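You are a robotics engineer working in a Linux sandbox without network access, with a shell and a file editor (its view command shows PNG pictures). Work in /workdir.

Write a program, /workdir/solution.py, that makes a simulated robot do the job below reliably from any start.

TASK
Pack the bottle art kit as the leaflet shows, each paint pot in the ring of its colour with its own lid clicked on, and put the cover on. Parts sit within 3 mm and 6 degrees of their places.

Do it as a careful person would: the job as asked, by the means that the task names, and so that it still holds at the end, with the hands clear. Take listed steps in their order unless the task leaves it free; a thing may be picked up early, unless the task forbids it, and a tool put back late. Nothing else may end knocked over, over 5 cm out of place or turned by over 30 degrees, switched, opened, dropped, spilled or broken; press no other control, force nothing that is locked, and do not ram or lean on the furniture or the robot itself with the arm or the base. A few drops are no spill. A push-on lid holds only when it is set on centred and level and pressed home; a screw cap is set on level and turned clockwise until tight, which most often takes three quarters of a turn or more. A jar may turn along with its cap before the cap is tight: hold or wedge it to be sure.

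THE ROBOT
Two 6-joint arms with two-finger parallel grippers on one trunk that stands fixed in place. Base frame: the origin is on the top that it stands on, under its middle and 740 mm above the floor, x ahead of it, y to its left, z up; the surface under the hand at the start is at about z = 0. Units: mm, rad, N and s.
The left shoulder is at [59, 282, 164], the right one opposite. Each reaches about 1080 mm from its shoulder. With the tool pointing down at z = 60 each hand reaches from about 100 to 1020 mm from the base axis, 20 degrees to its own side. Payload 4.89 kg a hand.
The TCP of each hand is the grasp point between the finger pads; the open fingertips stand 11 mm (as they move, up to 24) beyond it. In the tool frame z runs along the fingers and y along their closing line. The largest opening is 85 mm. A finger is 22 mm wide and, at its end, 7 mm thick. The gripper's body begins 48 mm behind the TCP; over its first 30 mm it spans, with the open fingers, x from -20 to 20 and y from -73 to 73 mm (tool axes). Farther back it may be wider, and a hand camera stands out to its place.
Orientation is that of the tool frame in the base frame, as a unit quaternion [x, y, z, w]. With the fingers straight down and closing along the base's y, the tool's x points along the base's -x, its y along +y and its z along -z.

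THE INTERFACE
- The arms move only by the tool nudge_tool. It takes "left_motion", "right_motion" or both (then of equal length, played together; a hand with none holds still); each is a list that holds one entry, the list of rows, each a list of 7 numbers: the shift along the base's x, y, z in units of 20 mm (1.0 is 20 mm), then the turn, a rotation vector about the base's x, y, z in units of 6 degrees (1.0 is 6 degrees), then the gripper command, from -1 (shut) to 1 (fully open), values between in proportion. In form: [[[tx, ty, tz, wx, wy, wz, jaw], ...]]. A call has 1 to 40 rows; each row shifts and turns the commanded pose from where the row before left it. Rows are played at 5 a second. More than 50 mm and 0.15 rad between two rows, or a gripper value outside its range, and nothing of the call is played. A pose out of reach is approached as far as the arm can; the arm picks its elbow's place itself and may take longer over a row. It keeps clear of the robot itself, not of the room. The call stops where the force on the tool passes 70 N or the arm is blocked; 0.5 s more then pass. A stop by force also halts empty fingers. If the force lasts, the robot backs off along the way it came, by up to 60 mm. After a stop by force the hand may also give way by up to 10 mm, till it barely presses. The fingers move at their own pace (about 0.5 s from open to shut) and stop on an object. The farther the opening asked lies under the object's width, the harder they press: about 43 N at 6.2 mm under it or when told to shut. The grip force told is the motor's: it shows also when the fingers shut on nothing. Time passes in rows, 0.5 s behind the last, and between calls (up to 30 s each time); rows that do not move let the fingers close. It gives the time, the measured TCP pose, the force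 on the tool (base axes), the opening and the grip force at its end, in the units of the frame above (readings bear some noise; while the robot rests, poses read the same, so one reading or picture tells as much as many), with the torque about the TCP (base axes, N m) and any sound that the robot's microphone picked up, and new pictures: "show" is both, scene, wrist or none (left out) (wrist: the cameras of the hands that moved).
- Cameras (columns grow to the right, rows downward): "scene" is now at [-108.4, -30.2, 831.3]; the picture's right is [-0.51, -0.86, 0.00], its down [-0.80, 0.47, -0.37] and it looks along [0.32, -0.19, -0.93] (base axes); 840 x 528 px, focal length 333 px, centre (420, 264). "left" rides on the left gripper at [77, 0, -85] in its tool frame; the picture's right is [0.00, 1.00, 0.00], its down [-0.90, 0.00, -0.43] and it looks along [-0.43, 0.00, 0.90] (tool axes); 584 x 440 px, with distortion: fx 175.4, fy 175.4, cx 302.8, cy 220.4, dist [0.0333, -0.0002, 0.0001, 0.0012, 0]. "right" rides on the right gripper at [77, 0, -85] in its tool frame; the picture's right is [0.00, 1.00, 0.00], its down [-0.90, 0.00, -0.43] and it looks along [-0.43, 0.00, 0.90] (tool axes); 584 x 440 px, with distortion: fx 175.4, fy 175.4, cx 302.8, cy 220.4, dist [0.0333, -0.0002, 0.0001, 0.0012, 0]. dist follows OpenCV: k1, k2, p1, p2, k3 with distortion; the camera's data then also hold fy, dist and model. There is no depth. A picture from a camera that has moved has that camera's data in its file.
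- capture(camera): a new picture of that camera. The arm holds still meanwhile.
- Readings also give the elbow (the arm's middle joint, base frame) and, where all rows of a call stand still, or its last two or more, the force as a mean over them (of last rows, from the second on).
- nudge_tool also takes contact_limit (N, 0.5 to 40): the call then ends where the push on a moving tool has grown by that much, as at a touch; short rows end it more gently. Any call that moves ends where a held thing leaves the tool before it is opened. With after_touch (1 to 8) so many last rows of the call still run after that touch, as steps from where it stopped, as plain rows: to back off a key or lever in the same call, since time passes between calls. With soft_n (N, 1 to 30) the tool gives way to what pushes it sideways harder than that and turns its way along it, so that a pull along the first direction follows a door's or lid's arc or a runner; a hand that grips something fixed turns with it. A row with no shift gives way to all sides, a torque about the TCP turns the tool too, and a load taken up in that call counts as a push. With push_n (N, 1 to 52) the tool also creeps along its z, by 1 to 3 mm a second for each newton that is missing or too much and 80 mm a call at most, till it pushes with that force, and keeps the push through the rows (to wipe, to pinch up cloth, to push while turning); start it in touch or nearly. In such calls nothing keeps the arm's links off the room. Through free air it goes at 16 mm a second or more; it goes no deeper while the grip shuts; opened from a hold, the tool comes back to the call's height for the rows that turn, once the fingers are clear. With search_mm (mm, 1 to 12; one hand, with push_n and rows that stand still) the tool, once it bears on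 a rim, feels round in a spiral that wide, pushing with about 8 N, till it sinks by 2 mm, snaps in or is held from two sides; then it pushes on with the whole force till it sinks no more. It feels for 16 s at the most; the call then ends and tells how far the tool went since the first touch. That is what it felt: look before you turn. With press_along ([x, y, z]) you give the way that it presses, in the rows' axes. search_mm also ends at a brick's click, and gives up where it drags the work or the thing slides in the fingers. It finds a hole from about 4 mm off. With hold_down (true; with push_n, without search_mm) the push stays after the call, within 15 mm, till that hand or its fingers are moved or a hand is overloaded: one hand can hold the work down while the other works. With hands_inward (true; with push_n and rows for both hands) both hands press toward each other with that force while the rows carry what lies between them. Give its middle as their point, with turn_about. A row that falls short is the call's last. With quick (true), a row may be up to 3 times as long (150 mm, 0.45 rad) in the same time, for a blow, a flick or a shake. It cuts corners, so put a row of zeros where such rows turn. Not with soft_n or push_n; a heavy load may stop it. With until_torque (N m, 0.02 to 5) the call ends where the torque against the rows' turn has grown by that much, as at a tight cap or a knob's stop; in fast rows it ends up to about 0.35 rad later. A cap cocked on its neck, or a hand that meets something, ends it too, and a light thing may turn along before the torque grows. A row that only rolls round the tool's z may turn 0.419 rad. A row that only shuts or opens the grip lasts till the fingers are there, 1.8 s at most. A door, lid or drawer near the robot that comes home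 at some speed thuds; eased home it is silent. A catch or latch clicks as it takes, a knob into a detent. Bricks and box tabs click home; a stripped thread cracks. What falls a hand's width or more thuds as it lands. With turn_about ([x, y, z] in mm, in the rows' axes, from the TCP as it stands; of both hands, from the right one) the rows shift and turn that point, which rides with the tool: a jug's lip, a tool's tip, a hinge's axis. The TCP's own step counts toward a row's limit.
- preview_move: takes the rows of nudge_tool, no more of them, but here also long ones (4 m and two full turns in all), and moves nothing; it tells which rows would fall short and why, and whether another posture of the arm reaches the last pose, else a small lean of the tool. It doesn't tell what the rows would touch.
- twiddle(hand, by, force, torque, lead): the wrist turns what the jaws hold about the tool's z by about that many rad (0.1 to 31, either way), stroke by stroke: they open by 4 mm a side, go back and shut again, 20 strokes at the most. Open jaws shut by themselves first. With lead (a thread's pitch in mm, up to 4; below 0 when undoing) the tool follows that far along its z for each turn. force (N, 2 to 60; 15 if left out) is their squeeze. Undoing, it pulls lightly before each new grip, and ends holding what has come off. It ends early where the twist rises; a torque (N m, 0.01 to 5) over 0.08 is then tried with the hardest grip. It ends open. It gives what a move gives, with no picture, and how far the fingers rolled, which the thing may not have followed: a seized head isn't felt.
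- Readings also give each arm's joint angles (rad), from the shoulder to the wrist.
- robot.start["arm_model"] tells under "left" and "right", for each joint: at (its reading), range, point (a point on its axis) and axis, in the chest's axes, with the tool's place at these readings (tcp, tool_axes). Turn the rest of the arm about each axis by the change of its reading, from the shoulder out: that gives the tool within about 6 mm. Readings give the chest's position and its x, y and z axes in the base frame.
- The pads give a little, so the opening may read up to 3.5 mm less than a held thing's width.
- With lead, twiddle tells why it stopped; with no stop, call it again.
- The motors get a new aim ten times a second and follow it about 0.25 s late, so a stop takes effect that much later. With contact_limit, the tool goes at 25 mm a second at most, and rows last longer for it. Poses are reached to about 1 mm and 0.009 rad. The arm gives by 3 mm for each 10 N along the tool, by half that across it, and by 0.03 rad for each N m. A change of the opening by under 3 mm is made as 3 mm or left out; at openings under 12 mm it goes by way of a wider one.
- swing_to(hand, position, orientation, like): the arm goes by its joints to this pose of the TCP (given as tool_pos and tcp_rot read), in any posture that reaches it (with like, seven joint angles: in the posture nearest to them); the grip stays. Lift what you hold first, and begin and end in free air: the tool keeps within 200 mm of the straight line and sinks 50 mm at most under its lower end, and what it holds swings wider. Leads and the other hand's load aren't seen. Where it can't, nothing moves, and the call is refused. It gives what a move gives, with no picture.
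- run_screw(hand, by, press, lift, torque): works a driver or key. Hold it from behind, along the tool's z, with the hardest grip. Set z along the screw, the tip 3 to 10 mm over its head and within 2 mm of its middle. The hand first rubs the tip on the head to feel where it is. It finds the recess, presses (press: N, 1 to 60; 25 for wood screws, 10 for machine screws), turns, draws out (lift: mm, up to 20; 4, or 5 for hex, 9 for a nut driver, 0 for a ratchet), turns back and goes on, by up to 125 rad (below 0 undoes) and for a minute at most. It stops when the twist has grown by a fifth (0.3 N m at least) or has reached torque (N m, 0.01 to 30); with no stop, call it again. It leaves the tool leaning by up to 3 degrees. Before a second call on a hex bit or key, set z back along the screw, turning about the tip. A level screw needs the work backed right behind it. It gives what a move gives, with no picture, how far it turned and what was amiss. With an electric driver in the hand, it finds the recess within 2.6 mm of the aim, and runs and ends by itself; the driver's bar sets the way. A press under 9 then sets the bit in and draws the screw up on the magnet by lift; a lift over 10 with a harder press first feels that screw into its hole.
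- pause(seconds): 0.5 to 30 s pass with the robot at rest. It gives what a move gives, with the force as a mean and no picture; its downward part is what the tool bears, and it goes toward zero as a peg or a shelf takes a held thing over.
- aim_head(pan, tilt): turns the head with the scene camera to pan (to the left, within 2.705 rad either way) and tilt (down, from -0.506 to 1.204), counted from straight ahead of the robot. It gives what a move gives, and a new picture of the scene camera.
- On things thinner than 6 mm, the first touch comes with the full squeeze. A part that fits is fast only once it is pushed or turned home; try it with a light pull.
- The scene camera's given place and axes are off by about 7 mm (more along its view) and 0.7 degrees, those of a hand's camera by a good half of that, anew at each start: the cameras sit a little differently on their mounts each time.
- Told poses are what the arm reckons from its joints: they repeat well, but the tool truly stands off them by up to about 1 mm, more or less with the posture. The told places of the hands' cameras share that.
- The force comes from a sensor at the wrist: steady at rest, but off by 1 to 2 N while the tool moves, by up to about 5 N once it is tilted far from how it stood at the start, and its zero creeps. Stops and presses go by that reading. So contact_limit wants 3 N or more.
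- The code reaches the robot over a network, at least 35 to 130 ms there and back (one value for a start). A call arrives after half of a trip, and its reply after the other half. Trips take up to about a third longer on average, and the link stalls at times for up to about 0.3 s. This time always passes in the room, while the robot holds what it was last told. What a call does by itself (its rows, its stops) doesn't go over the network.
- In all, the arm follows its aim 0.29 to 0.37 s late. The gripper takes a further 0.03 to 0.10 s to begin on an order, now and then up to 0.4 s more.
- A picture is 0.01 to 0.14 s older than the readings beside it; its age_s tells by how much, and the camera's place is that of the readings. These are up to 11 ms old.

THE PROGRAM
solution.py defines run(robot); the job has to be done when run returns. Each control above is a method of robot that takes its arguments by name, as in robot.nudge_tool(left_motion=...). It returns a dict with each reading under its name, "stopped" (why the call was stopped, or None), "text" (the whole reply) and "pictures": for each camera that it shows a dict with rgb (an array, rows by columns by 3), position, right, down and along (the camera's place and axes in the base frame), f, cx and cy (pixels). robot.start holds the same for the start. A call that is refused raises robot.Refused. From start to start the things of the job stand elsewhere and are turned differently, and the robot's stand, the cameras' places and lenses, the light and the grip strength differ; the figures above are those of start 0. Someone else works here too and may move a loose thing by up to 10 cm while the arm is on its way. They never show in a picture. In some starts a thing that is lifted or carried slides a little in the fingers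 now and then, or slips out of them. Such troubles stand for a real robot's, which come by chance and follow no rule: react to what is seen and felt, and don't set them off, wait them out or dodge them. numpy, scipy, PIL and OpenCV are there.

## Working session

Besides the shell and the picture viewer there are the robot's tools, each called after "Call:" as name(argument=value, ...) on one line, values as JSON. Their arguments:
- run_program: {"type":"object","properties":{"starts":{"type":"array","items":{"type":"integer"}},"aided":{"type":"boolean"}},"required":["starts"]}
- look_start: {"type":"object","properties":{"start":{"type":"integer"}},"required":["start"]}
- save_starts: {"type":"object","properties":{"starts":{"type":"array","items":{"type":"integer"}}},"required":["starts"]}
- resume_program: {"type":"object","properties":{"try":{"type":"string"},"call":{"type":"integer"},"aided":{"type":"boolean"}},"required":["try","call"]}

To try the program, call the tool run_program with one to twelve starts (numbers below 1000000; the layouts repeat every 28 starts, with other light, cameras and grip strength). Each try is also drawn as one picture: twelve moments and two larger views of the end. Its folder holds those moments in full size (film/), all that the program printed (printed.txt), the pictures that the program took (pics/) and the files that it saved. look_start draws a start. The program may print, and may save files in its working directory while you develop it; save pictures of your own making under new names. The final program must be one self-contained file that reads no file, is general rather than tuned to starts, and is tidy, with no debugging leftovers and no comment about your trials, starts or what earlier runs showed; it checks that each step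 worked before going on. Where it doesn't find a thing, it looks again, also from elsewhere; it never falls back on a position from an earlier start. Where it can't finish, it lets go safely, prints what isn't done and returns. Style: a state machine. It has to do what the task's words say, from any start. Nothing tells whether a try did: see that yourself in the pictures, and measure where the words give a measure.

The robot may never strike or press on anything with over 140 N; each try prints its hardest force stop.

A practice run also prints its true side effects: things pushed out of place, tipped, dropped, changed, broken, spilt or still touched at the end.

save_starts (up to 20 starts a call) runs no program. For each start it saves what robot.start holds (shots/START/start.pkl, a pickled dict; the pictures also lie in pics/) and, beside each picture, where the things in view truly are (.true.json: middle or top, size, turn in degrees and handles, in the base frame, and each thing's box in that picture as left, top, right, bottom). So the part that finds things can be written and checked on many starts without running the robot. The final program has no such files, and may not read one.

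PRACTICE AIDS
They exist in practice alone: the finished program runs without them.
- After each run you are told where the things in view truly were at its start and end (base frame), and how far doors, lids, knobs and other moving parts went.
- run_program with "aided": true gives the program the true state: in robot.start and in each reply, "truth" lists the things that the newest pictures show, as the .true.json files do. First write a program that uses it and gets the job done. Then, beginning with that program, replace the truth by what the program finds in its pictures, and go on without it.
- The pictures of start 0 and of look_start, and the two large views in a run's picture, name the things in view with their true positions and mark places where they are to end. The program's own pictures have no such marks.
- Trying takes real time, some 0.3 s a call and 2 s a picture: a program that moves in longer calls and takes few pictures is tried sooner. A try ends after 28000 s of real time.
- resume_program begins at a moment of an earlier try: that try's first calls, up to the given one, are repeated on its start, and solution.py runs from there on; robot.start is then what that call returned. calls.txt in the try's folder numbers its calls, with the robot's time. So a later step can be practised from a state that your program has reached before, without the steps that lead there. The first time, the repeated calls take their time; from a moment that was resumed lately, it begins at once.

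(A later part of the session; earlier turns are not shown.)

```bash
cd /workdir && cat src/p6_find.py
```

```text
# ---------------------------------------------------------------------------
# Finding things by their colours
# ---------------------------------------------------------------------------
BOARD_COLOUR = np.array([180.0, 155.0, 125.0])
HUES = {'red': (12, 0.35, 0.65), 'purple': (66, 0.25, 0.5), 'blue': (134, 0.25, 0.5),       # angle and chroma ramp
        'green': (221, 0.25, 0.5), 'yellow': (277, 0.5, 0.85), 'orange': (321, 0.45, 0.7)}


def ramp(values, low, high):
    return np.clip((values - low) / (high - low), 0, 1)


def add_layers(view, balance):
    """For each paint, how well each pixel agrees with it (0 to 1)."""
    rgb = cv2.GaussianBlur(view.image, (0, 0), 0.7) * balance + 8
    red, blue = np.log(rgb[..., 0] / rgb[..., 1]), np.log(rgb[..., 2] / rgb[..., 1])
    chroma, angle, warmth = np.hypot(red, blue), np.arctan2(blue, red) / DEG, red - blue

    def against_surroundings(level):
        small = cv2.resize(np.clip(level, 0, 255).astype(np.uint8), None, fx=0.25, fy=0.25, interpolation=cv2.INTER_AREA)
        hidden = cv2.resize(view.free, small.shape[::-1], interpolation=cv2.INTER_NEAREST) == 0
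        small[hidden] = np.median(small[~hidden])
        return level / np.maximum(cv2.resize(cv2.medianBlur(small, 29), level.shape[::-1]), 1)

    light, pale = against_surroundings(rgb.max(2)), against_surroundings(rgb.min(2))
    layers = {name: ramp(np.abs((angle - hue + 180) % 360 - 180), 28, 16) * ramp(chroma, low, high)
              for name, (hue, low, high) in HUES.items()}
    neutral = ramp(chroma, 0.3, 0.15)
    layers['white'] = ramp(pale, 1.05, 1.35) * neutral
    layers['black'] = ramp(light, 0.62, 0.42) * ramp(chroma, 0.35, 0.2)
    layers['sponge'] = ramp(light, 0.8, 0.6) * ramp(light, 0.2, 0.32) * ramp(warmth, 0.38, 0.22) * ramp(chroma, 0.4, 0.3)
    layers['wood'] = ramp(warmth, 0.12, 0.25) * ramp(chroma, 0.55, 0.4) * ramp(np.abs((angle - 305 + 180) % 360 - 180), 40, 25)
    layers['handle'] = ramp(light, 0.92, 0.72) * ramp(red, 0.12, 0.22) * ramp(chroma, 0.7, 0.5) * ramp(blue, 0.1, 0)
    layers['metal'] = ramp(warmth, 0.36, 0.2) * ramp(chroma, 0.4, 0.3)
    view.layers = {name: layer.astype(np.float16) for name, layer in layers.items()}


def colour_balance(views):
    """Gains that give the board its usual colour; most of the table in front of the robot is board."""
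    points = np.array([(x, y, BOARD_TOP) for x in range(200, 480, 12) for y in range(-420, 220, 12)], float)
    colours = np.vstack([view.lookup(view.image, view.project(points[view.sees(points)])) for view in views]) + 1
    warmth = np.log(colours[:, 0] / colours[:, 2])
    board = colours[(warmth > np.percentile(warmth, 45)) & (warmth < np.percentile(warmth, 90))]
    gains = BOARD_COLOUR / np.median(board, 0)
    return (gains / gains[1]).astype(np.float32)


def find_board(views):
    points = []
    for view in views:
        solid = cv2.erode(((view.layers['wood'] > 0.6) * view.free).astype(np.uint8), np.ones((5, 5)))
        rows, columns = np.nonzero(solid[::4, ::4])
        spots = view.at_height(4 * np.column_stack([columns, rows]), BOARD_TOP) if len(rows) else np.zeros((0, 3))
        points.append(spots[np.linalg.norm(spots[:, :2] - view.eye[:2], axis=1) < 260])
    points = np.vstack(points)
    best = None
    for yaw in np.arange(-8, 8.1, 1) * DEG:
        local = carry(turn(-yaw * Z), points)
        cells = np.histogram2d(local[:, 0], local[:, 1], (np.arange(0, 700, 4), np.arange(-800, 640, 4)))[0] > 0
        filled = cv2.boxFilter(cv2.dilate(cells.astype(np.float32), np.ones((3, 3))), -1, (215, 85), borderType=cv2.BORDER_CONSTANT)
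        filled = cv2.GaussianBlur(filled, (0, 0), 2)
        i, j = np.unravel_index(filled.argmax(), filled.shape)
        if best is None or filled.max() > best[0]:
            best = filled.max(), turn(yaw * Z) @ shift(4 * i + 2 + BOARD.half[0], 4 * j - 798, 0)
    return fit_board(best[1], views) if best[0] > 0.4 else None


def fit_board(guess, views):
    return Fit(BOARD_LINES, guess, views, guess @ BOARD.pose, (20, 20, 0.01, 0.01, 0.01, 3), reaches=(12, 9, 6, 4, 3, 2, 2)).pose


def find_leaflet(board, views):
    """How far to the left of the board's middle the leaflet stands: its paper is warmer in colour than the table."""
    steps, tints = np.arange(-400, 401, 4.0), []
    for y in steps:
        points = carry(board @ LEAFLET_LEAN, [(0, y, up) for up in range(30, 90, 6)])
        colours = np.vstack([view.lookup(view.image, view.project(points[view.sees(points)]))
                             for view in views if np.linalg.norm(view.eye - points[0]) < 380] + [np.zeros((1, 3))]) + 5
        tints.append(np.median(np.log(colours[:, 0] / colours[:, 1])))
    tints = np.clip(tints, *np.percentile(tints, (20, 70)))
    return steps[np.convolve(tints - tints.mean(), np.ones(int(LEAFLET_WIDTH / 4) + 1), 'same').argmax()]


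def own_paint(thing):
    return {DAUBER: 'sponge', COVER: 'handle', CASE: 'yellow'}.get(thing.kind, thing.colour)


def colour_match(thing, view, pose, offsets):
    """How well the view's colours bear out the thing at the pose, shifted by each of the offsets."""
    def mean(paint, points):
        if not len(points):
            return 0.0
        pixels = view.project(carry(pose, points) + offsets[:, None])
        seen = view.lookup(view.free, pixels)
        return (view.lookup(view.layers[paint], pixels) * seen).sum(1, float) / np.maximum(seen.sum(1), 0.5 * len(points))

    if thing.kind is CASE:
        return sum(mean(colour, circle(17.8, 0, 20, well)) - mean(colour, circle(24, 0, 20, well))
                   for colour, well in WELLS.items()) / len(WELLS)
    points, paints, halo = thing.kind.mesh.patches(carry(inverse(pose), view.eye))
    own = own_paint(thing)
    mine = np.isin(paints, ('own', own))
    score = mean(own, points[mine]) - mean(own, halo)
    if mine.all():
        return score
    other = paints[~mine][0]
    score = 0.75 * score + 0.25 * mean(other, points[~mine]) - 0.35 * mean(own, points[~mine])
    if thing.kind in (POT, DAUBER) and thing.missed_at:         # after a fall only a pot's bottom or the dauber's handle may stand out
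        score = np.maximum(score, 0.75 * (mean(other, points[~mine]) - mean(other, halo) - 0.5 * mean(other, points[mine])))
    return score


def attitudes(kind):
    """The ways in which a thing of this kind may rest, and the point of it at the middle of its own colour."""
    def around(count, tilt=0, span=360):
        return [tipped(k * span / count, tilt) for k in range(count)]
    return {POT: (around(1) + around(16, 90), (0, 0, 16)), LID: (around(1) + around(4, 28), (0, 0, 8)),
            DAUBER: (around(1) + around(12, 100), (0, 0, 8)), BRUSH: (around(60, 90), (0, 0, -19)),
            BOTTLE: (around(24), (-8, 0, 12)), COVER: (around(12, span=180), (0, 0, 67)),
            CASE: (around(60), (*WELLS['yellow'], 0))}[kind]


def resting(world, kind, pose):
    """The pose, raised or lowered so that the thing stands on what is under its middle."""
    if kind in (CASE, COVER):
        level = BOARD_TOP
    else:
        level = world.ground(carry(pose, kind.middle[None]))[0]
        level += RACK_HEIGHT * (kind is BRUSH and level == BOARD_TOP)
        if kind is LID and tilt_of(pose) > 0.2:
            level = 0.0
    return raised(pose, level - carry(pose, kind.skin)[:, 2].min())


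def hiders_of(world, seen):
    """What may stand between the camera and a thing. The cover is clear but for its handle, and the case's cradles hide its foam."""
    solids = [solid for thing in world.things() if thing is not seen for solid in thing.solids()[thing.kind is COVER:]]
    return solids + [cradle.at(seen.pose) for cradle in CRADLES if seen.kind is CASE]


def best_views(world, thing, views, place, count=4):
    """The views that show the place best."""
    solids = ROBOT_BODY + world.fixtures + world.part(COVER, 'clear').solids()[:thing.kind is not COVER]
    around = circle(10, 0, 6) + place
    rated = []
    for view in views:
        steepness = unit(view.eye - place)[2]
        if steepness > 0.55 and view.sees(around).all():
            ray = np.linspace(place + 12 * unit(view.eye - place), view.eye, 24)
            if min(solid.distance(ray).min() for solid in solids) > 0:
                rated.append((steepness / np.linalg.norm(view.eye - place), view))
    return [view for _, view in sorted(rated, key=lambda item: -item[0])[:count]]


def proposals(world, thing, views, paint, rises=(0,)):
    """Free places where patches of the paint show, the likeliest first; at the thing's usual height plus the rises."""
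    height = {CASE: 30, COVER: 76, BRUSH: 24}.get(thing.kind, 20)
    spots, nearby = [np.zeros((0, 3))], []
    for view in views:
        mask = ((view.layers[paint] > 0.45) * view.free).astype(np.uint8)
        nearby.append(cv2.dilate(view.layers[paint].astype(np.float32), np.ones((11, 11))))
        _, _, stats, centres = cv2.connectedComponentsWithStats(cv2.morphologyEx(mask, cv2.MORPH_CLOSE, np.ones((3, 3))))
        keep = np.flatnonzero((stats[1:, 4] > 14) & (stats[1:, 4] < 12000)) + 1
        if len(keep):
            places = np.vstack([view.at_height(centres[keep[np.argsort(-stats[keep, 4])]], height + rise) for rise in rises])
            spots.append(places[np.linalg.norm(places[:, :2] - view.eye[:2], axis=1) < 300])
    spots = np.vstack(spots)
    if not len(spots):
        return []
    taken = [(solid, -8) for solid in world.fixtures + ROBOT_BODY + [cloth.at(world.board) for cloth in CLOTHS]]
    taken += [(cradle.at(world.case.pose), 2) for cradle in CRADLES if paint == 'wood']
    taken += [(solid, -1) for other in world.things() if other not in (thing, world.case) for solid in other.solids()]
    spots = spots[np.all([solid.distance(spots) > limit for solid, limit in taken] + [WORK_AREA.at(world.board).distance(spots) < 0], 0)]
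    weights = np.array([view.sees(spots) * unit(view.eye - spots)[:, 2] ** 3 for view in views])
    votes = np.array([view.lookup(layer, view.project(spots)) for view, layer in zip(views, nearby)])
    chosen = []
    for place in spots[np.argsort(-(votes * weights).sum(0) / (weights.sum(0) + 0.1))]:
        if all(np.linalg.norm(place - other) > 12 for other in chosen):
            chosen.append(place)
    return chosen[:100]


def grid(half, step):
    steps = np.arange(-half, half + 0.01, step)
    return np.array([(x, y, 0.0) for x in steps for y in steps])


def slide_to_match(thing, views, poses, offsets):
    """The best of the poses and offsets by colour, as (score, pose)."""
    scores = np.array([np.mean([colour_match(thing, view, pose, offsets) for view in views], 0) for pose in poses])
    i, j = np.unravel_index(scores.argmax(), scores.shape)
    return scores[i, j], shift(offsets[j]) @ poses[i]


def turned_about_middle(kind, pose, angles):
    middle = shift(carry(pose, kind.middle))
    return [moved(middle, np.r_[0, 0, 0, 0, 0, angle * DEG]) @ pose for angle in angles]


def candidates(world, thing, views):
    """Poses at which the views' colours may show the thing, as (score, pose, views), best first."""
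    kind = thing.kind
    turns, anchor = attitudes(kind)
    found = []
    for place in proposals(world, thing, views, own_paint(thing)):
        shown = best_views(world, thing, views, place)
        if shown:
            poses = [resting(world, kind, shift(place) @ attitude @ shift(-np.array(anchor))) for attitude in turns]
            offsets = np.vstack([grid(12, 3) - height * Z for height in ((0, RACK_HEIGHT) if kind is BRUSH else (0,))])
            matches = [slide_to_match(thing, shown[:3], [pose], offsets) for pose in poses]
            for score, pose in sorted(matches, key=lambda match: -match[0])[:1 + 3 * (kind in (POT, BOTTLE))] + matches[:1]:
                if score > 0.12:
                    step = 360 / len(turns) / 3
                    angles = (0,) if kind.round and tilt_of(pose) < 0.6 else (-step, 0, step)
                    showing = best_views(world, thing, views, carry(pose, anchor)) or shown
                    nearby = turned_about_middle(kind, pose if kind is BRUSH else resting(world, kind, pose), angles)
                    found.append((*slide_to_match(thing, showing, nearby, grid(3, 1.5)), showing))
    return most_distinct(found)


def most_distinct(found):
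    """Of (score, pose, views) that are alike, the best; best first."""
    distinct = []
    for score, pose, shown in sorted(found, key=lambda item: -item[0]):
        if all(np.abs(pose - other)[:3, :3].max() > 0.4 or gap(pose, other) > 5 for _, other, _ in distinct):
            distinct.append((score, pose, shown))
    return distinct


def tumbles(kind):
    """Attitudes in which a part may have come to lie on other things after a fall."""
    tilts = {LID: (0, 30, 60, 90), BRUSH: (76, 90, 104), BOTTLE: (0, 35), COVER: (0,)}.get(kind, range(0, 181, 30))
    for tilt in tilts:
        count = 40 if kind is BRUSH else max(round(12 * np.sin(tilt * DEG)), 1)
        for k, yaw in itertools.product(range(count), range(0, 1 if kind.round else 360 // len(kind.spins), 30)):
            yield tipped(k * 360 / count, tilt) @ tipped(yaw)


def cube(half, step):
    return np.vstack([grid(half, step) + z * Z for z in np.arange(-half, half + 0.01, step)])


def tumbled_fits(world, part, views):
    """Fits of a part that may lie any way and at any height, as (fit, views)."""
    kind, found = part.kind, []
    marks = [(own_paint(part), attitudes(kind)[1])] + {POT: [('white', (0, 0, 0))], DAUBER: [('wood', (0, 0, 25))]}.get(kind, [])
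    for paint, anchor in marks:
        for place in proposals(world, part, views, paint, range(-6, 50, 8))[:24 if paint == 'wood' else 12]:
            shown = best_views(world, part, views, place)
            if len(shown) > 1:
                poses = [shift(place) @ attitude @ inverse(shift(anchor)) for attitude in tumbles(kind)]
                matches = [(*slide_to_match(part, shown, [pose], cube(8, 4)), shown) for pose in poses]
                found += sorted(matches, key=lambda match: -match[0])[:8]
    for _, pose, shown in most_distinct(found)[:3 if kind is COVER else 16]:
        for angle in np.array((12, 12, 7, 7, 4)) / (1 + (kind is BRUSH)):
            frame = shift(carry(pose, marks[0][1]))
            rocked = [moved(frame, np.r_[0, 0, 0, angle * DEG * axis]) @ pose for axis in (0 * X, X, -X, Y, -Y, Z, -Z)]
            pose = slide_to_match(part, shown, rocked, cube(1.5, 1.5))[1]
        guesses, frame, hiders = [pose], shift(carry(pose, marks[0][1])), hiders_of(world, part)
        if kind is COVER:           # its handle tells all but the roll
            pose = Fit(COVER.mesh, pose, shown, frame, (4, 4, 4, 8, 8, 8), hiders).pose
            level = moved(frame, np.r_[0, 0, 0, rotvec_of(swing(pose[:3, 1], unit(np.cross(Z, pose[:3, 0]))))]) @ pose
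            guesses = [moved(frame, np.r_[0, 0, 0, roll * DEG * pose[:3, 0]]) @ level for roll in range(-16, 17, 2)]
        reaches = (2.5, 2, 1.5, 1.5) if kind is COVER else (5, 4, 4, 3, 3, 2, 2, 1.5, 1.5)
        fit = max((Fit(outline_of(part), guess, shown, frame, (4, 4, 4, 12, 12, 12), hiders, reaches) for guess in guesses),
                  key=lambda fit: fit.support)
        if not floats(world, part, fit.pose):
            yield fit, shown


def fit_resting(world, part, pose, views, slack=3.0):
    """Fits a part that lies about; it counts as standing flat unless the edges tell otherwise."""
    kind, hiders = part.kind, hiders_of(world, part)
    frame = shift(carry(pose, kind.middle))
    lean = {LID: 15, COVER: 2, BRUSH: 2, BOTTLE: 4}.get(kind, 6)
    fit = Fit(outline_of(part), pose, views, frame, (slack, slack, 3, lean, lean, 6), hiders, (4, 3, 3, 2, 2, 1.5, 1.5))
    if kind is not BRUSH and tilt_of(fit.pose) < 50 * DEG:
        frame = shift(carry(fit.pose, kind.middle))
        level = resting(world, kind, frame @ swing(fit.pose[:3, 2], Z) @ inverse(frame) @ fit.pose)
        flat = Fit(outline_of(part), level, views, frame, (slack, slack, 0.4, 0.01, 0.01, 6 * (not kind.round) + 0.01), hiders)
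        if flat.support > fit.support - (0.03 if kind is COVER else 0.08):
            return flat
    return fit


def head_contrast(pose, view):
    """How much a brush's head, at this pose, stands out from what lies on both sides of it."""
    axis, side = carry(pose, np.outer(range(44, 73, 2), Z)), unit(np.cross(pose[:3, 2], view.eye - pose[:3, 3]))
    head, *beside = (view.lookup(view.image, view.project(axis + away * side)) for away in (0, -8, 8))
    return np.mean(np.minimum(np.linalg.norm(beside - head, axis=2).min(0), 40) * view.sees(axis))


def collides(world, part, pose):
    """Whether the part, at this pose, would reach into another thing. The cover is hollow, and may have fallen over things."""
    if part.kind is COVER and part.missed_at:
        return False
    core = carry(pose, part.kind.middle + 0.6 * (part.kind.skin - part.kind.middle))
    local = carry(inverse(world.case.pose), core)
    beside_wells = np.linalg.norm(local[:, None, :2] - [*WELLS.values(), DAUBER_HOLE], axis=2).min(1) > 15
    return (any((solid.distance(local[beside_wells]) < 0).any() for solid in CASE_BODY)
            or any(solid.distance(core).min() < 0 for other in world.parts if other is not part for solid in other.solids()))


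def floats(world, part, pose):
    """Whether the part, at this pose, would have nothing to lie on."""
    skin = carry(pose, np.vstack([solid.skin(6) for solid in part.kind.solids]))
    return min(solid.distance(skin).min() for solid in world.space(part).loose) > 3.5


def fit_seated(world, part, pose, views):
    """Fits a part that sits in a seat of the case, where it has little play sideways."""
    frame = shift(carry(pose, part.kind.middle)) @ turn(rotvec_of(world.case.pose))
    spread = {BRUSH: (3, 0.7, 0.7, 0.01, 1, 1), BOTTLE: (1, 1, 2, 2, 1.5, 1.5), COVER: (1.5, 1.5, 2, 1, 1, 1)}.get(part.kind, (0.5, 0.5, 2, 1, 1, 0.01))
    return Fit(outline_of(part), pose, views, frame, spread, hiders_of(world, part))


def fills_seat(part, views, pose):
    """Whether the colours bear out a pot or a lid in the case, where rings mimic their outlines: an open pot has a pale rim."""
    pot = pose @ shift(0, 0, -LID_SEAT * (part.kind is LID))
    rim, mouth = carry(pot, circle(11, 30, 24)), carry(pot, np.vstack([circle(radius, 30, 12) for radius in (3, 6, 8)]))
    own = np.mean([view.lookup(view.layers[part.colour], view.project(mouth)) for view in views])
    palest = [[np.median(view.lookup(view.image, view.project(points)).min(1)) + 5 for points in (rim, mouth)] for view in views]
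    is_open = np.median([a / b for a, b in palest]) > 1.3
    return (own > 0.35 or part.colour == 'black') and (is_open == (part.kind is POT) or part.colour == 'white')


def check_seated(world, part, pose, views):
    """A part that was put into its seat as the views show it, as (borne out, fit)."""
    fit = fit_seated(world, part, pose, views)
    if part.kind not in (POT, LID):
        return fit.support > 0.45, fit
    shown = best_views(world, part, views, carry(pose, (0, 0, part.kind.skin[:, 2].max())))
    return not shown or fills_seat(part, shown, fit.pose), fit


def seats(world, part):
    """The seats of the case in which the part may have come to sit."""
    if part.kind is POT:
        return [world.case.pose @ shift(*well, -WELL_DEPTH) for colour, well in WELLS.items() if not world.part(POT, colour).packed]
    return [world.case.pose @ part.place] if part.kind is not LID or world.part(POT, part.colour).packed else []


def identify(world, parts, views, least=0.5):
    """Gives those of the parts that the views show with `least` support their poses; big ones first, as they rule places out."""
    for kinds in ((COVER,), (BOTTLE, BRUSH), (POT, LID), (DAUBER,)):
        offers = []
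        for part in (part for part in parts if part.kind in kinds):
            fits = [(fit_resting(world, part, pose, shown), shown, 0.0)
                    for _, pose, shown in candidates(world, part, views)[:24 if part.colour == 'white' else 8]]
            fits += [(fit, shown, 0.08) for fit, shown in tumbled_fits(world, part, views)] if part.missed_at else []
            for fit, shown, handicap in fits:
                if part.kind is BRUSH:
                    fit.pose = max((fit.pose, fit.pose @ HANDLE_REVERSED), key=lambda pose: sum(head_contrast(pose, view) for view in shown))
                doubts = sum(np.linalg.norm(carry(fit.pose, part.kind.middle) - place) < 10 for place in part.missed_at)
                colour = slide_to_match(part, shown, [fit.pose], grid(0, 1))[0]
                offers.append((colour, fit.support - handicap - 0.1 * min(doubts, 2), part, fit.pose, False))
            for seat in seats(world, part) if world.surveyed else ():
                shown = best_views(world, part, views, carry(seat, part.kind.middle) + 10 * Z)
                if shown:
                    fit = fit_seated(world, part, seat, shown)
                    if part.kind is POT or part.kind is LID and part.colour != 'white':
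                        offers.append((0.7 * fills_seat(part, shown, fit.pose), fit.support, part, fit.pose, True))
                    else:
                        offers.append((slide_to_match(part, shown, [fit.pose], grid(0, 1))[0] + 0.3, fit.support - 0.15, part, fit.pose, True))
        world.offers += offers  #DBG
        for colour, support, part, pose, seated in sorted(offers, key=lambda offer: -offer[0] - 1.5 * offer[1]):
            if part.pose is None and colour > 0.2 and support > least and (seated or not collides(world, part, pose)):
                part.pose = pose
                LOG('found', str(part), colour, support, part.middle(), 'tilt', tilt_of(pose) / DEG, seated, TRUE(part))  #DBG


def sight_case(world, view, guess):
    """The case as one view shows it, where the guess may be off by a finger's width; None if it is not borne out."""
    offsets = np.vstack([grid(18, 2) + z * Z for z in range(-15, 16, 3)])
    rocked = [moved(shift(guess[:3, 3]), np.r_[0, 0, 0, 0, angle * DEG, 0]) @ guess for angle in (-4, 0, 4)]
    pose = slide_to_match(world.case, [view], rocked, offsets)[1]
    fit = Fit(CASE_LINES, pose, [view], pose, (4, 4, 6, 3, 3, 3), hiders_of(world, world.case), (3, 3, 2.5, 2.5, 2, 2, 1.5, 1.5))
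    return fit if fit.support > 0.7 else None


def calibrate(world, told, close_views, far_views):
    """How the camera truly sits on the hand, and the case's pose, from views of the case with the hand turned.

    None if too few of the views show the case clearly.
    """
    guess, sights = world.case.pose, []
    for view, slack in [(view, 0.15) for view in close_views] + [(view, 0.8) for view in far_views]:
        fit = view.sees(carry(guess, [(*well, 0) for well in WELLS.values()])).sum() >= 4 and sight_case(world, view, guess)
        if fit:
            noise = fit.covariance + np.diag(np.array([slack] * 3 + [0.1 * DEG] * 3) ** 2)
            sights.append((view, fit.pose, np.linalg.cholesky(np.linalg.inv(noise)).T))
    if sum(view in close_views for view, _, _ in sights) < 3:
        return None
    foot = np.array([(x, y, -FOAM_TOP) for x in np.linspace(-126, 126, 9) for y in np.linspace(-81, 81, 82)])
    on_board = world.ground(carry(sights[0][1], foot), with_case=False) > 0

    def misfit(change):
        mount, case = told @ motion(change[:6]), guess @ motion(change[6:])
        errors = [inverse(case) @ view.tool @ mount @ inverse(view.camera) @ pose for view, pose, _ in sights]
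        sunk = np.percentile(carry(case, foot[on_board])[:, 2] - BOARD_TOP, 50 if tilt_of(case) < 1.2 * DEG else 0)
        return np.concatenate([change[:6] / ([5.0] * 3 + [0.4 * DEG] * 3), [sunk / 0.3]]
                              + [weigh @ np.r_[error[:3, 3], rotvec_of(error)] for error, (_, _, weigh) in zip(errors, sights)])

    change = least_squares(misfit, np.zeros(12), loss='soft_l1', f_scale=2, x_scale=[1, 1, 1, DEG, DEG, DEG] * 2).x
    LOG('calibrated', len(sights), change[:3], change[3:6] / DEG, np.abs(misfit(change)).max())  #DBG
    return told @ motion(change[:6]), guess @ motion(change[6:])


# ---------------------------------------------------------------------------
# Keeping track of things that have been found
# ---------------------------------------------------------------------------
def track_case(world, view, covered=False):
    """Brings the case's pose up to date; tells whether the view bears it out. Through the cover its edges are faint."""
    case, least = world.case, 0.5 if covered else 0.65
    fit = Fit(CASE_LINES, case.pose, [view], case.pose, (1.5, 1.5, 1, 1, 1, 1), hiders_of(world, case), (2.5, 2, 1.5, 1.5))
    if fit.support < least + 0.15:
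        farther = sight_case(world, view, case.pose)
        fit = farther if farther and farther.support > fit.support + 0.05 else fit
    LOG('  case', fit.support, fit.length, (lambda d: np.r_[d[:3, 3], rotvec_of(d) / DEG])(inverse(case.pose) @ fit.pose))  #DBG
    if fit.support > least:
        world.set_case(fit.pose)
    return fit.support > least


def refit(world, part, view):
    """A loose part's pose as one more view shows it, as (borne out, fit)."""
    pose = slide_to_match(part, [view], [part.pose], grid(6, 1.5))[1]
    frame = shift(part.middle())
    lean = 0.01 if tilt_of(part.pose) < 0.5 * DEG else 1.5
    spread = (2.5, 2.5, 0.4 + lean / 3, lean, lean, 0.01 if part.kind.round and tilt_of(part.pose) < 0.5 * DEG else 3)
    fits = [Fit(outline_of(part), guess, [view], frame, spread, hiders_of(world, part)) for guess in (part.pose, pose)]
    fit = fits[1] if fits[1].support > fits[0].support + 0.03 else fits[0]
    skin, ray = carry(fit.pose, part.kind.skin), view.eye - carry(fit.pose, part.kind.middle)
    sunk = world.ground(skin, with_case=False).min() - skin[:, 2].min()
    fit.pose = raised(fit.pose, max(sunk, 0), ray / ray[2])
    colour = slide_to_match(part, [view], [fit.pose], grid(0, 1))[0]
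    return fit.support + colour / 2 > 0.62, fit


SWINGS = [0] + [sign * angle for angle in (4, 9, 15, 22, 29, 36, 44) for sign in (1, -1)]      # degrees, of a part between the pads


class Hold:
    """How a part sits in the hand: its pose in the tool frame, and its outline as the camera saw it there."""

    def __init__(self, world, part, width, view, guess):
        self.world, self.part, self.width = world, part, width
        self.pads = shift(0, 0, fingertip(width) - 6)
        hiders = hiders_of(world, part)
        fit = Fit(outline_of(part), view.tool @ guess, [view], view.tool @ self.pads, (0.5, 0.15, 0.35, 0.2, 0.4, 0.4), hiders, (2.5, 2, 1.5, 1.5))
        self.pose = inverse(view.tool) @ fit.pose
        self.outline = traced(view, outline_of(part), fit.pose, hiders)
        if len(self.outline.points) < 15:
            self.pose, self.outline = guess, outline_of(part)
        self.first_pose = self.pose
        LOG('  hold', fit.support, fit.length, fit.change * (1, 1, 1, 57, 57, 57))  #DBG

    def has_slid(self):
        change = inverse(self.pads) @ self.pose @ inverse(self.first_pose) @ self.pads
        return np.linalg.norm(change[:3, 3]) > 1.6 or angle_of(change) > 5 * DEG

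    def measure(self, view, seated):
        """Follows the part if it has slid or swung between the pads; tells whether the view shows it."""
        part, frame, pose = self.part, view.tool @ self.pads, view.tool @ self.pose
        hiders = hiders_of(self.world, part)

        def merit(fit):             # a shift across the fingers is unlikely, and looks much like one along them
            change = inverse(frame) @ fit.pose @ inverse(pose) @ frame
            return fit.support - 0.005 * angle_of(change) / DEG - 0.05 * abs(change[0, 3])

        firm = slid = Fit(self.outline, pose, [view], frame, (0.3, 0.2, 0.3, 0.1, 0.3, 0.3), hiders, (1.5, 1.5))
        if firm.support < (0.5 if seated else 0.75):
            slides = np.array([x * frame[:3, 0] + z * frame[:3, 2] for x in range(-2, 3) for z in range(-8, 13)])
            swung = [moved(frame, np.r_[0, 0, 0, 0, angle * DEG, 0]) @ pose for angle in SWINGS if part.kind.round or abs(angle) < 10]
            scores = np.array([edge_match(view, self.outline, each, slides) + 0.3 * colour_match(part, view, each, slides) for each in swung])
            scores -= 0.025 * np.abs(slides @ frame[:3, 0])
            guesses = [shift(slides[row.argmax()]) @ each for row, each in zip(scores, swung)]
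            guesses = [pose, guesses[0]] + [guesses[i] for i in np.argsort(-scores.max(1))[:2] if i]
            slid = max((Fit(self.outline, guess, [view], frame, (0.4, 0.2, 2, 0.2, 2, 0.6), hiders, (2.5, 2, 1.5, 1.5)) for guess in guesses), key=merit)
        self.dbg = firm, slid  #DBG
        LOG('  held', firm.support, firm.length, '| loose', slid.support, (lambda d: np.r_[d[:3, 3], rotvec_of(d) / DEG])(inverse(frame) @ slid.pose @ inverse(pose) @ frame), 'SLID' * int(merit(slid) > firm.support + 0.16))  #DBG
        if merit(slid) > firm.support + 0.16:
            self.pose = inverse(view.tool) @ slid.pose
        return max(firm.support, slid.support) > 0.4
```

```bash
cd /workdir && cat src/p7_job.py
```

```text
# ---------------------------------------------------------------------------
# The job, as a state machine: each state does one step, checks it and returns the next state
# ---------------------------------------------------------------------------
# Places (x, y) above which the camera looks the table over, and those for a wider search.
SURVEY = [(390, -480), (390, -270), (390, -60), (390, 130), (390, 300), (250, 280), (110, 240), (20, 230), (25, 130),
          (110, 60), (250, 100), (250, -150), (110, -130), (250, -400)]
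OUTSKIRTS = [(250, -560), (400, -600), (470, -400), (470, 280), (380, 420), (200, 400), (-20, 270), (-20, 140), (30, -170), (140, -270)]
SURVEY_HEIGHT, SEARCH_HEIGHT = 170.0, 125.0
TOUCH = 4.0                 # N: what counts as a touch
MOST_TRIES, MOST_SETBACKS = 14, 25


class Job:
    def __init__(self, robot):
        self.robot, self.world = robot, World()
        self.arm = Arm(robot, self.world.refused)
        self.mount = told_mount(robot.start['pictures']['right'], self.arm.pose())
        self.balance = np.ones(3, np.float32)
        self.views = []             # of the survey
        self.part = None            # the part in work
        self.transfer = None
        self.hold = None            # of the part in the hand
        self.last_seen = {}         # where lost things were
        self.tries = Counter()
        self.audited = False

    # -- helpers
    def count(self, key, most, problem):
        self.tries[key] += 1
        if self.tries[key] > most:
            raise Stuck(problem)

    def look(self):
        view = View(self.robot.capture(camera='right')['pictures']['right'], self.arm.pose(), self.arm.width, self.mount)
        add_layers(view, self.balance)
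        DUMP(self)  #DBG
        return view

    def route(self, goal):
        if self.hold is None:
            return plan_route(self.world.space(), self.arm.pose(), goal, max(self.arm.opening, self.arm.width))
        space, load = self.world.space(self.part), carry(self.hold.pose, self.part.kind.skin)
        sag = 0.3 * max(np.abs(load[:, 0]).max() - 30, 0)           # of the ends of a long part, should it swing between the pads
        routes = (plan_route(space, self.arm.pose(), goal, self.hold.width, load, 12 + share * sag) for share in (1, 0.5, 0)[2 * (sag < 3):])
        return next(filter(None, routes), None)

    def go(self, goals):
        """Goes to the first of the goals to which a way is free, and returns its number, or None."""
        for number, goal in enumerate(goals):
            legs = self.route(goal)
            if legs:
                self.arm.follow(legs, 40 if self.hold is None else 28)
                return number
        return None

    def look_from(self, places, height, yaw=0.0):
        """Views from above those of the places that can be reached, with the hand turned to about that yaw."""
        views = []
        self.arm.opening = FULL_OPENING
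        for x, y in places:
            tools = np.array([shift(x, y, height) @ turn((yaw + more * DEG) * Z) @ DOWN @ shift(-CAMERA_AT[0], 0, 0)
                              for more in (0, 30, -30, 60, -60, 90, -90, 135, -135, 180)])
            if self.go(tools[self.world.space().arm_room(tools, FULL_OPENING) > 0][:3]) is not None:
                views.append(self.look())
        return views

    def lose(self, thing):
        LOG('LOST', str(thing))  #DBG
        self.last_seen[thing] = thing.middle()
        thing.missed_at.append(thing.middle())
        if thing is not self.world.case:
            thing.pose, thing.packed = None, False

    def holding(self):
        return self.hold is not None and abs(self.arm.width - self.hold.width) < 3.5

    def look_at_load(self, seated=False):
        """Measures the held part and, in the same picture, the place that it is to go to."""
        if not self.holding():
            raise Trouble(f'the {self.part} slipped out of the fingers')
        view = self.look()
        seen = self.hold.measure(view, seated)
        self.part.pose = view.tool @ self.hold.pose
        doubtful = not seated and (not seen or self.hold.has_slid() and self.part.kind.round)
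        if doubtful and self.transfer.spot is None and self.tries[self.part, 'anew'] < 3:
            self.tries[self.part, 'anew'] += 1
            self.tries['aside'] += 1
            raise Trouble(f'the {self.part} has shifted between the fingers')
        if self.transfer.spot is None and not track_case(self.world, view, self.part.kind is COVER):
            self.lose(self.world.case)
            raise Trouble('the case is not where it was')
        LOG('  load', REC.n, self.part.middle(), TRUE(self.part), 'off', np.array(self.world.offset(self.part)))  #DBG

    # -- states: finding things
    def park(self):
        self.look_from(SURVEY[:1], SURVEY_HEIGHT)
        self.arm.park_left()
        return self.survey

    def survey(self):
        self.count('survey', 3, 'the board and the case are not found')
        again = self.tries['survey'] > 1
        self.views = self.look_from(SURVEY + OUTSKIRTS * again, SURVEY_HEIGHT, 0.5 * again)
        self.balance = colour_balance(self.views)
        for view in self.views:
            add_layers(view, self.balance)
        world = self.world
        board = find_board(self.views)
        if board is None:
            return self.survey
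        world.set_board(board, find_leaflet(board, self.views))
        found = candidates(world, world.case, self.views)
        if not found:
            return self.survey
        world.case.pose = found[0][1]
        return self.check_camera

    def check_camera(self):
        """Looks at the case's rings with the wrist rolled four ways, and so learns how the camera sits."""
        world, close = self.world, []
        middle = carry(world.case.pose, (-40, 25, 0))
        joints = joints_for((shift(max(middle[0], 150), max(middle[1], -180), SEARCH_HEIGHT) @ DOWN)[None])
        for roll in (-120, -40, 40, 120):
            joints[0, 5] = roll * DEG
            if self.go(link_frames(joints)[-1]) is not None:
                close.append(self.look())
        found = calibrate(world, self.mount, close, self.views)
        if found is None:
            return self.survey
        self.mount, world.case.pose = found
        for view in self.views:
            view.set_mount(self.mount)
        board = fit_board(world.board, self.views)
        world.set_board(board, find_leaflet(board, self.views))
        LOG('board', board[:2, 3], yaw_of(board) / DEG, find_leaflet(board, self.views))  #DBG
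        identify(world, world.parts, self.views)
        world.note_racks()
        world.surveyed = all(part.pose is not None for part in world.parts)
        self.views = []
        return self.choose

    def search(self):
        """Looks for what is missing: around where it was, then all over the table, then from other sides."""
        world = self.world
        missing = [part for part in world.parts if part.pose is None]
        self.count('search', 4, 'not found: ' + ', '.join(map(str, missing or self.last_seen)))
        world.surveyed, yaw = False, yaw_of(self.arm.pose() @ DOWN.T)
        if self.tries['search'] == 1 and self.last_seen:
            views = []
            for place in self.last_seen.values():
                if not best_views(world, world.case, views, place)[2:]:
                    views += self.look_from(circle(65, 0, 4, place)[:, :2], SEARCH_HEIGHT + 10, yaw)
        else:
            views = self.look_from(SURVEY + OUTSKIRTS, SURVEY_HEIGHT, (0.5, 0, -0.5, 1)[self.tries['search'] - 1])
        world.surveyed = True
        if world.case in self.last_seen and not self.refind_case(views):
            return self.search
        identify(world, missing, views, 0.6 if self.tries['search'] == 1 else 0.5)
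        world.note_racks() if not self.tries['transfer'] else None
        self.last_seen = {thing: place for thing, place in self.last_seen.items() if thing.pose is None}
        if any(part.pose is None for part in missing):
            return self.search
        self.tries['search'] = 0
        return self.choose

    def refind_case(self, views):
        world = self.world
        guesses = [(world.case.pose, best_views(world, world.case, views, world.case.pose[:3, 3]))]
        for pose, shown in guesses + [found[1:] for found in candidates(world, world.case, views)[:3]]:
            before = world.case.pose
            world.set_case(pose)
            if any(track_case(world, view) for view in shown):
                return True
            world.set_case(before)
        return False

    # -- states: deciding
    def choose(self):
        """Takes up the leaflet's next step."""
        world = self.world
        if self.last_seen or any(part.pose is None for part in world.parts):
            return self.search
        part = self.part = next((part for part in world.parts if not part.packed), None)
        if part is None:
            return self.finish
        sideways, upward, angle = world.offset(part)
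        LOG('CHOOSE', str(part), REC.n, round(REC.clock), np.array([sideways, upward, angle]))  #DBG
        if sideways < 2.6 + 2 * (part.home and part.kind is LID) and upward < part.kind.entry - 3 + 2 * part.home and angle < 5:
            if part.home or upward < 2.2 and part.kind is not LID:
                part.pose, part.packed = raised(part.pose, -upward), True
                return self.choose
            if self.tries[part, 'press'] < 2:
                return self.press
        self.count(part, MOST_TRIES, f'the {part} does not go into its place')
        if not self.tries['transfer'] and self.tries['slide'] < 2 and plan_slide(world) is not None:
            return self.slide_case
        planners = [plan_transfer, plan_clearing, plan_rescue]
        if part.kind is COVER and not self.audited:
            if sideways > 155:
                return self.audit
            if part.missed_at:          # it fell on the kit: set it aside first, so as to look the kit over
                planners.insert(0, plan_rescue)
        self.transfer = next(filter(None, (plan(world, part, self.arm.pose()) for plan in planners)), None)
        if self.transfer is None:
            self.count((part, 'room'), 2, f'the hand has no room to take the {part} to its place')
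            self.lose(part)
            return self.search
        self.part = self.transfer.part
        LOG('  plan', str(self.part), 'cost', self.transfer.pick.cost, 'lean', hand_lean(self.transfer.pick.tool[None]), 'open', self.transfer.pick.opening, 'spot', None if self.transfer.spot is None else self.transfer.spot[:3, 2:].T.ravel())  #DBG
        return self.approach

    def audit(self):
        """Before the cover goes on: is everything still in its place?"""
        world = self.world
        views = self.look_from(carry(world.case.pose, [(-50, 0, 0), (50, 0, 0)])[:, :2], SEARCH_HEIGHT, yaw_of(self.arm.pose() @ DOWN.T))
        if not [view for view in views if track_case(world, view)]:
            self.lose(world.case)
            return self.search
        for part in world.parts:
            if part.packed and part.kind is not POT:
                borne_out, fit = check_seated(world, part, part.pose, views)
                LOG('  audit', str(part), fit.support, fit.length, fit.change * (1, 1, 1, 57, 57, 57))  #DBG
                part.pose, part.packed = fit.pose, False
                if not borne_out:
                    self.lose(part)
        self.audited = True
        return self.choose

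    def slide_case(self):
        """With the shut fingers in its middle well, slides the case away from the robot's stand."""
        self.tries['slide'] += 1
        world, arm = self.world, self.arm
        step = plan_slide(world)
        arm.opening = 0.0
        tips = plan_drags(world, step, arm.pose())[:6]
        number = self.go(raised(tool, LOOK_HEIGHT) for tool in tips)
        if number is None:
            return self.choose
        in_case = inverse(world.case.pose) @ tips[number]
        if not track_case(world, self.look()):
            self.lose(world.case)
            return self.search
        tool = world.case.pose @ in_case
        if not arm.feel([(raised(tool, 14), 5), (tool, 2)], TOUCH):
            arm.feel([(shift(step + 2.5 * unit(step)) @ tool, 2.5)], 15)
            world.set_case(shift((arm.pose() - tool)[:3, 3] * (1, 1, 0) - 2.5 * unit(step)) @ world.case.pose)
            arm.feel([(shift(-1.5 * unit(step)) @ arm.pose(), 1)], 15)
        arm.withdraw(LOOK_HEIGHT)
        if not track_case(world, self.look()):
            self.lose(world.case)
        return self.choose

    # -- states: a transfer
    def approach(self):
        """Goes above the part and makes sure that it and its neighbours are still where they were."""
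        world, part, pick = self.world, self.part, self.transfer.pick
        self.arm.opening = pick.width + 18
        if self.go([raised(pick.tool, LOOK_HEIGHT, pick.along)]) is None:
            self.look_from([(330, -100)], SURVEY_HEIGHT)
            return self.choose
        view = self.look()
        for other in world.parts:
            if other is not part and not other.packed and gap(other.pose, part.pose) < 130 and best_views(world, other, [view], other.middle()):
                borne_out, fit = refit(world, other, view)
                if not borne_out and fit.share > 0.9 and fit.support < 0.35:
                    self.lose(other)
        borne_out, fit = refit(world, part, view)
        LOG('  look', REC.n, borne_out, fit.support, fit.length, (fit.pose - part.pose)[:3, 3], carry(fit.pose, part.kind.middle), TRUE(part))  #DBG
        if not borne_out:
            self.lose(part)
        if self.last_seen:
            return self.search
        part.pose = fit.pose
        tool = part.pose @ pick.grasp
        free = np.isfinite(rate_columns(world.space(part), tool[None], pick.along, (0, 4.5, 18, 35), pick.opening)[0])
        return self.grasp if free and gap(tool, pick.tool) < 5 else self.choose

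    def grasp(self):
        arm, part, pick = self.arm, self.part, self.transfer.pick
        tool = part.pose @ pick.grasp
        if arm.opening != pick.opening:
            arm.set_opening(pick.opening)
        if arm.feel([(raised(tool, 40, pick.along), 5), (raised(tool, 6, pick.along), 5), (tool, 2)], TOUCH + 1) and gap(arm.pose(), tool) > 2:
            arm.withdraw(40, pick.along)
            self.lose(part)
            self.tries[part, 'met'] += 1
            self.world.refused += [tool] * (self.tries[part, 'met'] > 1)
            raise Trouble(f'the fingers met something above the {part}')
        arm.heard_click = part.home = self.audited = False
        arm.set_opening(max(pick.width - 14, 0))
        self.tries['transfer'] += 1
        self.tries[part, 'press'] = self.tries['aside'] = self.tries['carry'] = self.tries['insert'] = 0
        guess = shift((inverse(arm.pose()) @ tool)[:3, 3] * (1, 0, 1)) @ inverse(pick.grasp)
        self.hold = Hold(self.world, part, pick.width, self.look(), guess)
        LOG('  grip', REC.n, arm.width, (inverse(arm.pose()) @ tool)[:3, 3], arm.force)  #DBG
        if not self.holding():
            raise Trouble(f'the fingers did not close on the {part}')
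        upward = np.isfinite(rate_columns(self.world.space(part), tool[None], Z, (8, 18, 35, LOOK_HEIGHT), pick.width)[0])
        arm.withdraw(LOOK_HEIGHT, Z if upward else pick.along)
        return self.carry

    def carry(self):
        """Brings the part above its goal; goes on when a look shows that it is there."""
        if not self.holding():
            raise Trouble(f'the {self.part} slipped out of the fingers')
        self.tries['carry'] += 1
        transfer = self.transfer
        up, near = transfer.surface()[:3, 2], self.arm.pose() if self.tries['carry'] > 1 else None
        tools = [raised(tool, ABOVE_PLACE, up) for _, tool, _ in transfer.places(self.hold.pose, near)[:6]]
        if self.tries['carry'] > 5 or self.go(tools) is None:
            raise Trouble(f'no way is free for the {self.part}')
        self.look_at_load()
        ways = transfer.places(self.hold.pose, self.arm.pose())
        if ways and angle_of(ways[0][1] @ inverse(self.arm.pose())) < 4 * DEG and gap(raised(ways[0][1], ABOVE_PLACE, up), self.arm.pose()) < 6:
            return self.insert if transfer.spot is None else self.set_down
        return self.carry

    def aim(self):
        """The tool's pose with the part at its goal, the height above that at which to let go, and the way up."""
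        ways = self.transfer.places(self.hold.pose, self.arm.pose())
        if not ways or angle_of(ways[0][1] @ inverse(self.arm.pose())) > 12 * DEG:
            return None
        return ways[0][1], ways[0][2], self.transfer.surface()[:3, 2]

    def insert(self):
        """Lets the part down into its seat; where it meets the rim, lifts it and tries a little beside."""
        arm, part, entry = self.arm, self.part, self.transfer.entry
        tool, drop, up = self.aim()
        arm.feel([(raised(tool, ABOVE_PLACE - 6, up), 5)] * (self.tries['insert'] == 0) + [(raised(tool, entry + 4, up), 5)], TOUCH + 1)
        self.look_at_load()
        aim = self.aim()
        if aim:
            tool, drop, up = aim
            beside = [(0, 0), (0, 0), (0.8, 0), (-0.8, 0), (0, 0.8), (0, -0.8), (1.6, 0), (-1.6, 0)][self.tries['insert']]
            tool = tool @ shift(*beside, 0)
            end = drop if drop else -1.2
            arm.feel([(raised(tool, entry + 3.5, up), 0.8), (raised(tool, max(entry - 3, end + 1), up), 1.2), (raised(tool, end, up), 1.6)], TOUCH)
            self.look_at_load(seated=True)
            LOG('  INSERT', str(part), self.tries['insert'], 'drop', drop, 'force', arm.force, np.array(self.world.offset(part)))  #DBG
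            sideways, upward, _ = self.world.offset(part)
            if upward < (entry + drop) / 2 and sideways < 4:
                return self.release
        self.tries['insert'] += 1
        if self.tries['insert'] >= 6 and part.kind is LID and part.missed_at:
            arm.withdraw(40, self.transfer.surface()[:3, 2])
            self.hold = Hold(self.world, part, self.hold.width, self.look(), self.hold.pose @ LID_TURNED_OVER)
            self.tries['aside'] += 1
            raise Trouble(f'the {part} does not sink onto its pot, and is taken to be upside down')
        if self.tries['insert'] >= 8:
            raise Trouble(f'the {part} keeps meeting the rim of its seat')
        if self.aim():
            return self.insert
        arm.withdraw(25)
        return self.carry

    def set_down(self):
        tool, drop, up = self.aim()
        self.arm.feel([(raised(tool, drop + 10, up), 5), (raised(tool, -7, up), 1.3)], TOUCH)
        if (self.arm.pose() - tool)[2, 3] > drop + 8 or not self.holding():
            raise Trouble(f'the {self.part} did not come down on the board')
        return self.release

    def release(self):
        arm, part, transfer = self.arm, self.part, self.transfer
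        pose, up = arm.pose() @ self.hold.pose, transfer.surface()[:3, 2]
        width, self.hold = self.hold.width, None
        arm.set_opening(width + 5)
        if arm.width < width + 2:
            arm.set_opening(width + 7)
        goal = transfer.goal()
        part.pose = goal if part.kind.round else min((goal @ spin for spin in part.kind.spins), key=lambda p: angle_of(p @ inverse(pose)))
        if part.kind is LID and transfer.spot is None:
            arm.withdraw(14 + hand_lean(arm.pose()[None])[0] / 5, up)
            return self.press
        arm.withdraw(LOOK_HEIGHT, up)
        return self.check

    def press(self):
        """Presses a lid on till it clicks, or another part down that stands proud, with the shut fingers."""
        arm, part, world = self.arm, self.part, self.world
        self.tries[part, 'press'] += 1
        up = world.case.pose[:3, 2]
        tools = plan_presses(world, part, arm.pose())[:8]
        arm.set_opening(0.0)
        number = 0
        if not tools or gap(arm.pose(), tools[0]) > 20 or angle_of(tools[0] @ inverse(arm.pose())) > 16 * DEG:
            arm.withdraw(25, up)
            number = self.go(raised(tool, 30, up) for tool in tools)
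            if number is None:
                raise Trouble(f'the hand has no room to press the {part}')
        tool = tools[number]
        arm.feel([(raised(tool, 4, up), 3), (raised(tool, -2, up), 1.2)], TOUCH)
        for force in (18, 32, 50) if part.kind is LID else (8,):
            if not (arm.heard_click and part.kind is LID):
                arm.stay(6, push_n=force, press_along=(-up).tolist())
                LOG('  push', force, arm.force, (arm.pose() - tool)[:3, 3])  #DBG
        proud = carry(inverse(world.case.pose) @ arm.pose(), hand_balls(0)[:, :3])[:, 2].min() - carry(part.place, part.kind.skin)[:, 2].max()
        part.home = arm.heard_click if part.kind is LID else proud < 1.2
        LOG('  proud', proud, part.home)  #DBG
        arm.heard_click = False
        arm.play(blend(arm.pose(), raised(arm.pose(), 12, up), 0, 2), contact_limit=40)
        arm.opening = part.kind.width + 18
        arm.withdraw(LOOK_HEIGHT - 20, up)
        return self.check

    def check(self):
        """Looks whether the part is where it was put."""
        world, part = self.world, self.part
        view = self.look()
        if world.offset(part)[0] > 8:
            borne_out, fit = refit(world, part, view)
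        else:
            in_case = inverse(world.case.pose) @ part.pose
            if not track_case(world, view, part.kind is COVER) and part.kind is not COVER:
                self.lose(world.case)
            borne_out, fit = check_seated(world, part, world.case.pose @ in_case, [view])
        part.pose = fit.pose
        LOG('  check', REC.n, borne_out, fit.support, fit.length, fit.change * (1, 1, 1, 57, 57, 57), np.array(world.offset(part)), TRUE(part), TRUE(world.case))  #DBG
        if not borne_out:
            self.lose(part)
        elif part.kind is POT and world.offset(part)[0] < 2:
            world.part(LID, part.colour).place[:2, 3] = carry(inverse(world.case.pose) @ part.pose, (0, 0, 28))[:2]
        return self.choose

    # -- states: trouble and the end
    def recover(self):
        """Frees the hand: a part that is still held is carried on or set aside, one that fell is looked for."""
        arm = self.arm
        if self.hold is not None and not self.holding():
            self.part.pose = arm.pose() @ self.hold.pose
            self.lose(self.part)
            width, self.hold = self.hold.width, None
            arm.set_opening(min(max(arm.width, width) + 5, FULL_OPENING))
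        load = None if self.hold is None else carry(self.hold.pose, self.part.kind.skin)
        if self.world.space(self.part).hand_room(arm.pose()[None], arm.width, load)[0] < 20:
            arm.withdraw(40)
        if self.hold is None:
            return self.choose if self.world.case.pose is not None and self.tries['survey'] else self.survey
        self.tries['aside'] += 1
        self.tries['carry'] = self.tries['insert'] = 0
        if self.tries['aside'] == 1 and not self.last_seen:
            return self.carry
        self.part.pose = arm.pose() @ self.hold.pose
        spots = handy_spots(self.world, self.part, (0, 90, 180)) if self.tries['aside'] < 6 else ()
        for most_drop, spot in itertools.product((6.0, 14.0), spots):
            aside = Transfer(self.world, self.part, spot, most_drop)
            if aside.places(self.hold.pose):
                self.transfer = aside
                return self.carry
        return self.carry if self.tries['aside'] < 5 and not self.last_seen else self.let_go

    def let_go(self):
        """Lowers a part for which there is no better way till it touches something, and opens."""
        arm = self.arm
        arm.feel([(raised(arm.pose(), -arm.pose()[2, 3]), 3)], TOUCH)
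        self.part.pose = arm.pose() @ self.hold.pose
        self.lose(self.part)
        self.hold = None
        arm.set_opening(arm.width + 8)
        arm.withdraw(LOOK_HEIGHT)
        return self.choose

    def finish(self):
        """Lets go of what may be held and takes the hand clear."""
        if self.holding():
            self.let_go()
        self.hold = None
        self.arm.opening = max(self.arm.opening, 40)
        tool = self.arm.pose()
        self.go(shift(x, y, max(tool[2, 3], 220)) @ shift(-tool[:3, 3]) @ tool for x, y in (tool[:2, 3], (330, -150), (330, 50)))


def run(robot):
    job = Job(robot)
    state = job.park
    while state is not None:
        try:
            try:
                state = state()
            except (Trouble, robot.Refused) as trouble:
                print(f'Setback: {trouble}.')
                LOG('SETBACK', REC.n, str(trouble))  #DBG
                job.count('setback', MOST_SETBACKS, 'too many setbacks')
                state = job.recover if state != job.finish else None
        except Stuck as stuck:
            print(f'Cannot go on: {stuck}.')
            LOG('STUCK', REC.n, str(stuck))  #DBG
            state = job.finish if state != job.finish else None
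    left = [str(part) for part in job.world.parts if not part.packed]
    print('Not done: ' + ', '.join(left) + '.' if left else 'The kit is packed and covered.')
```

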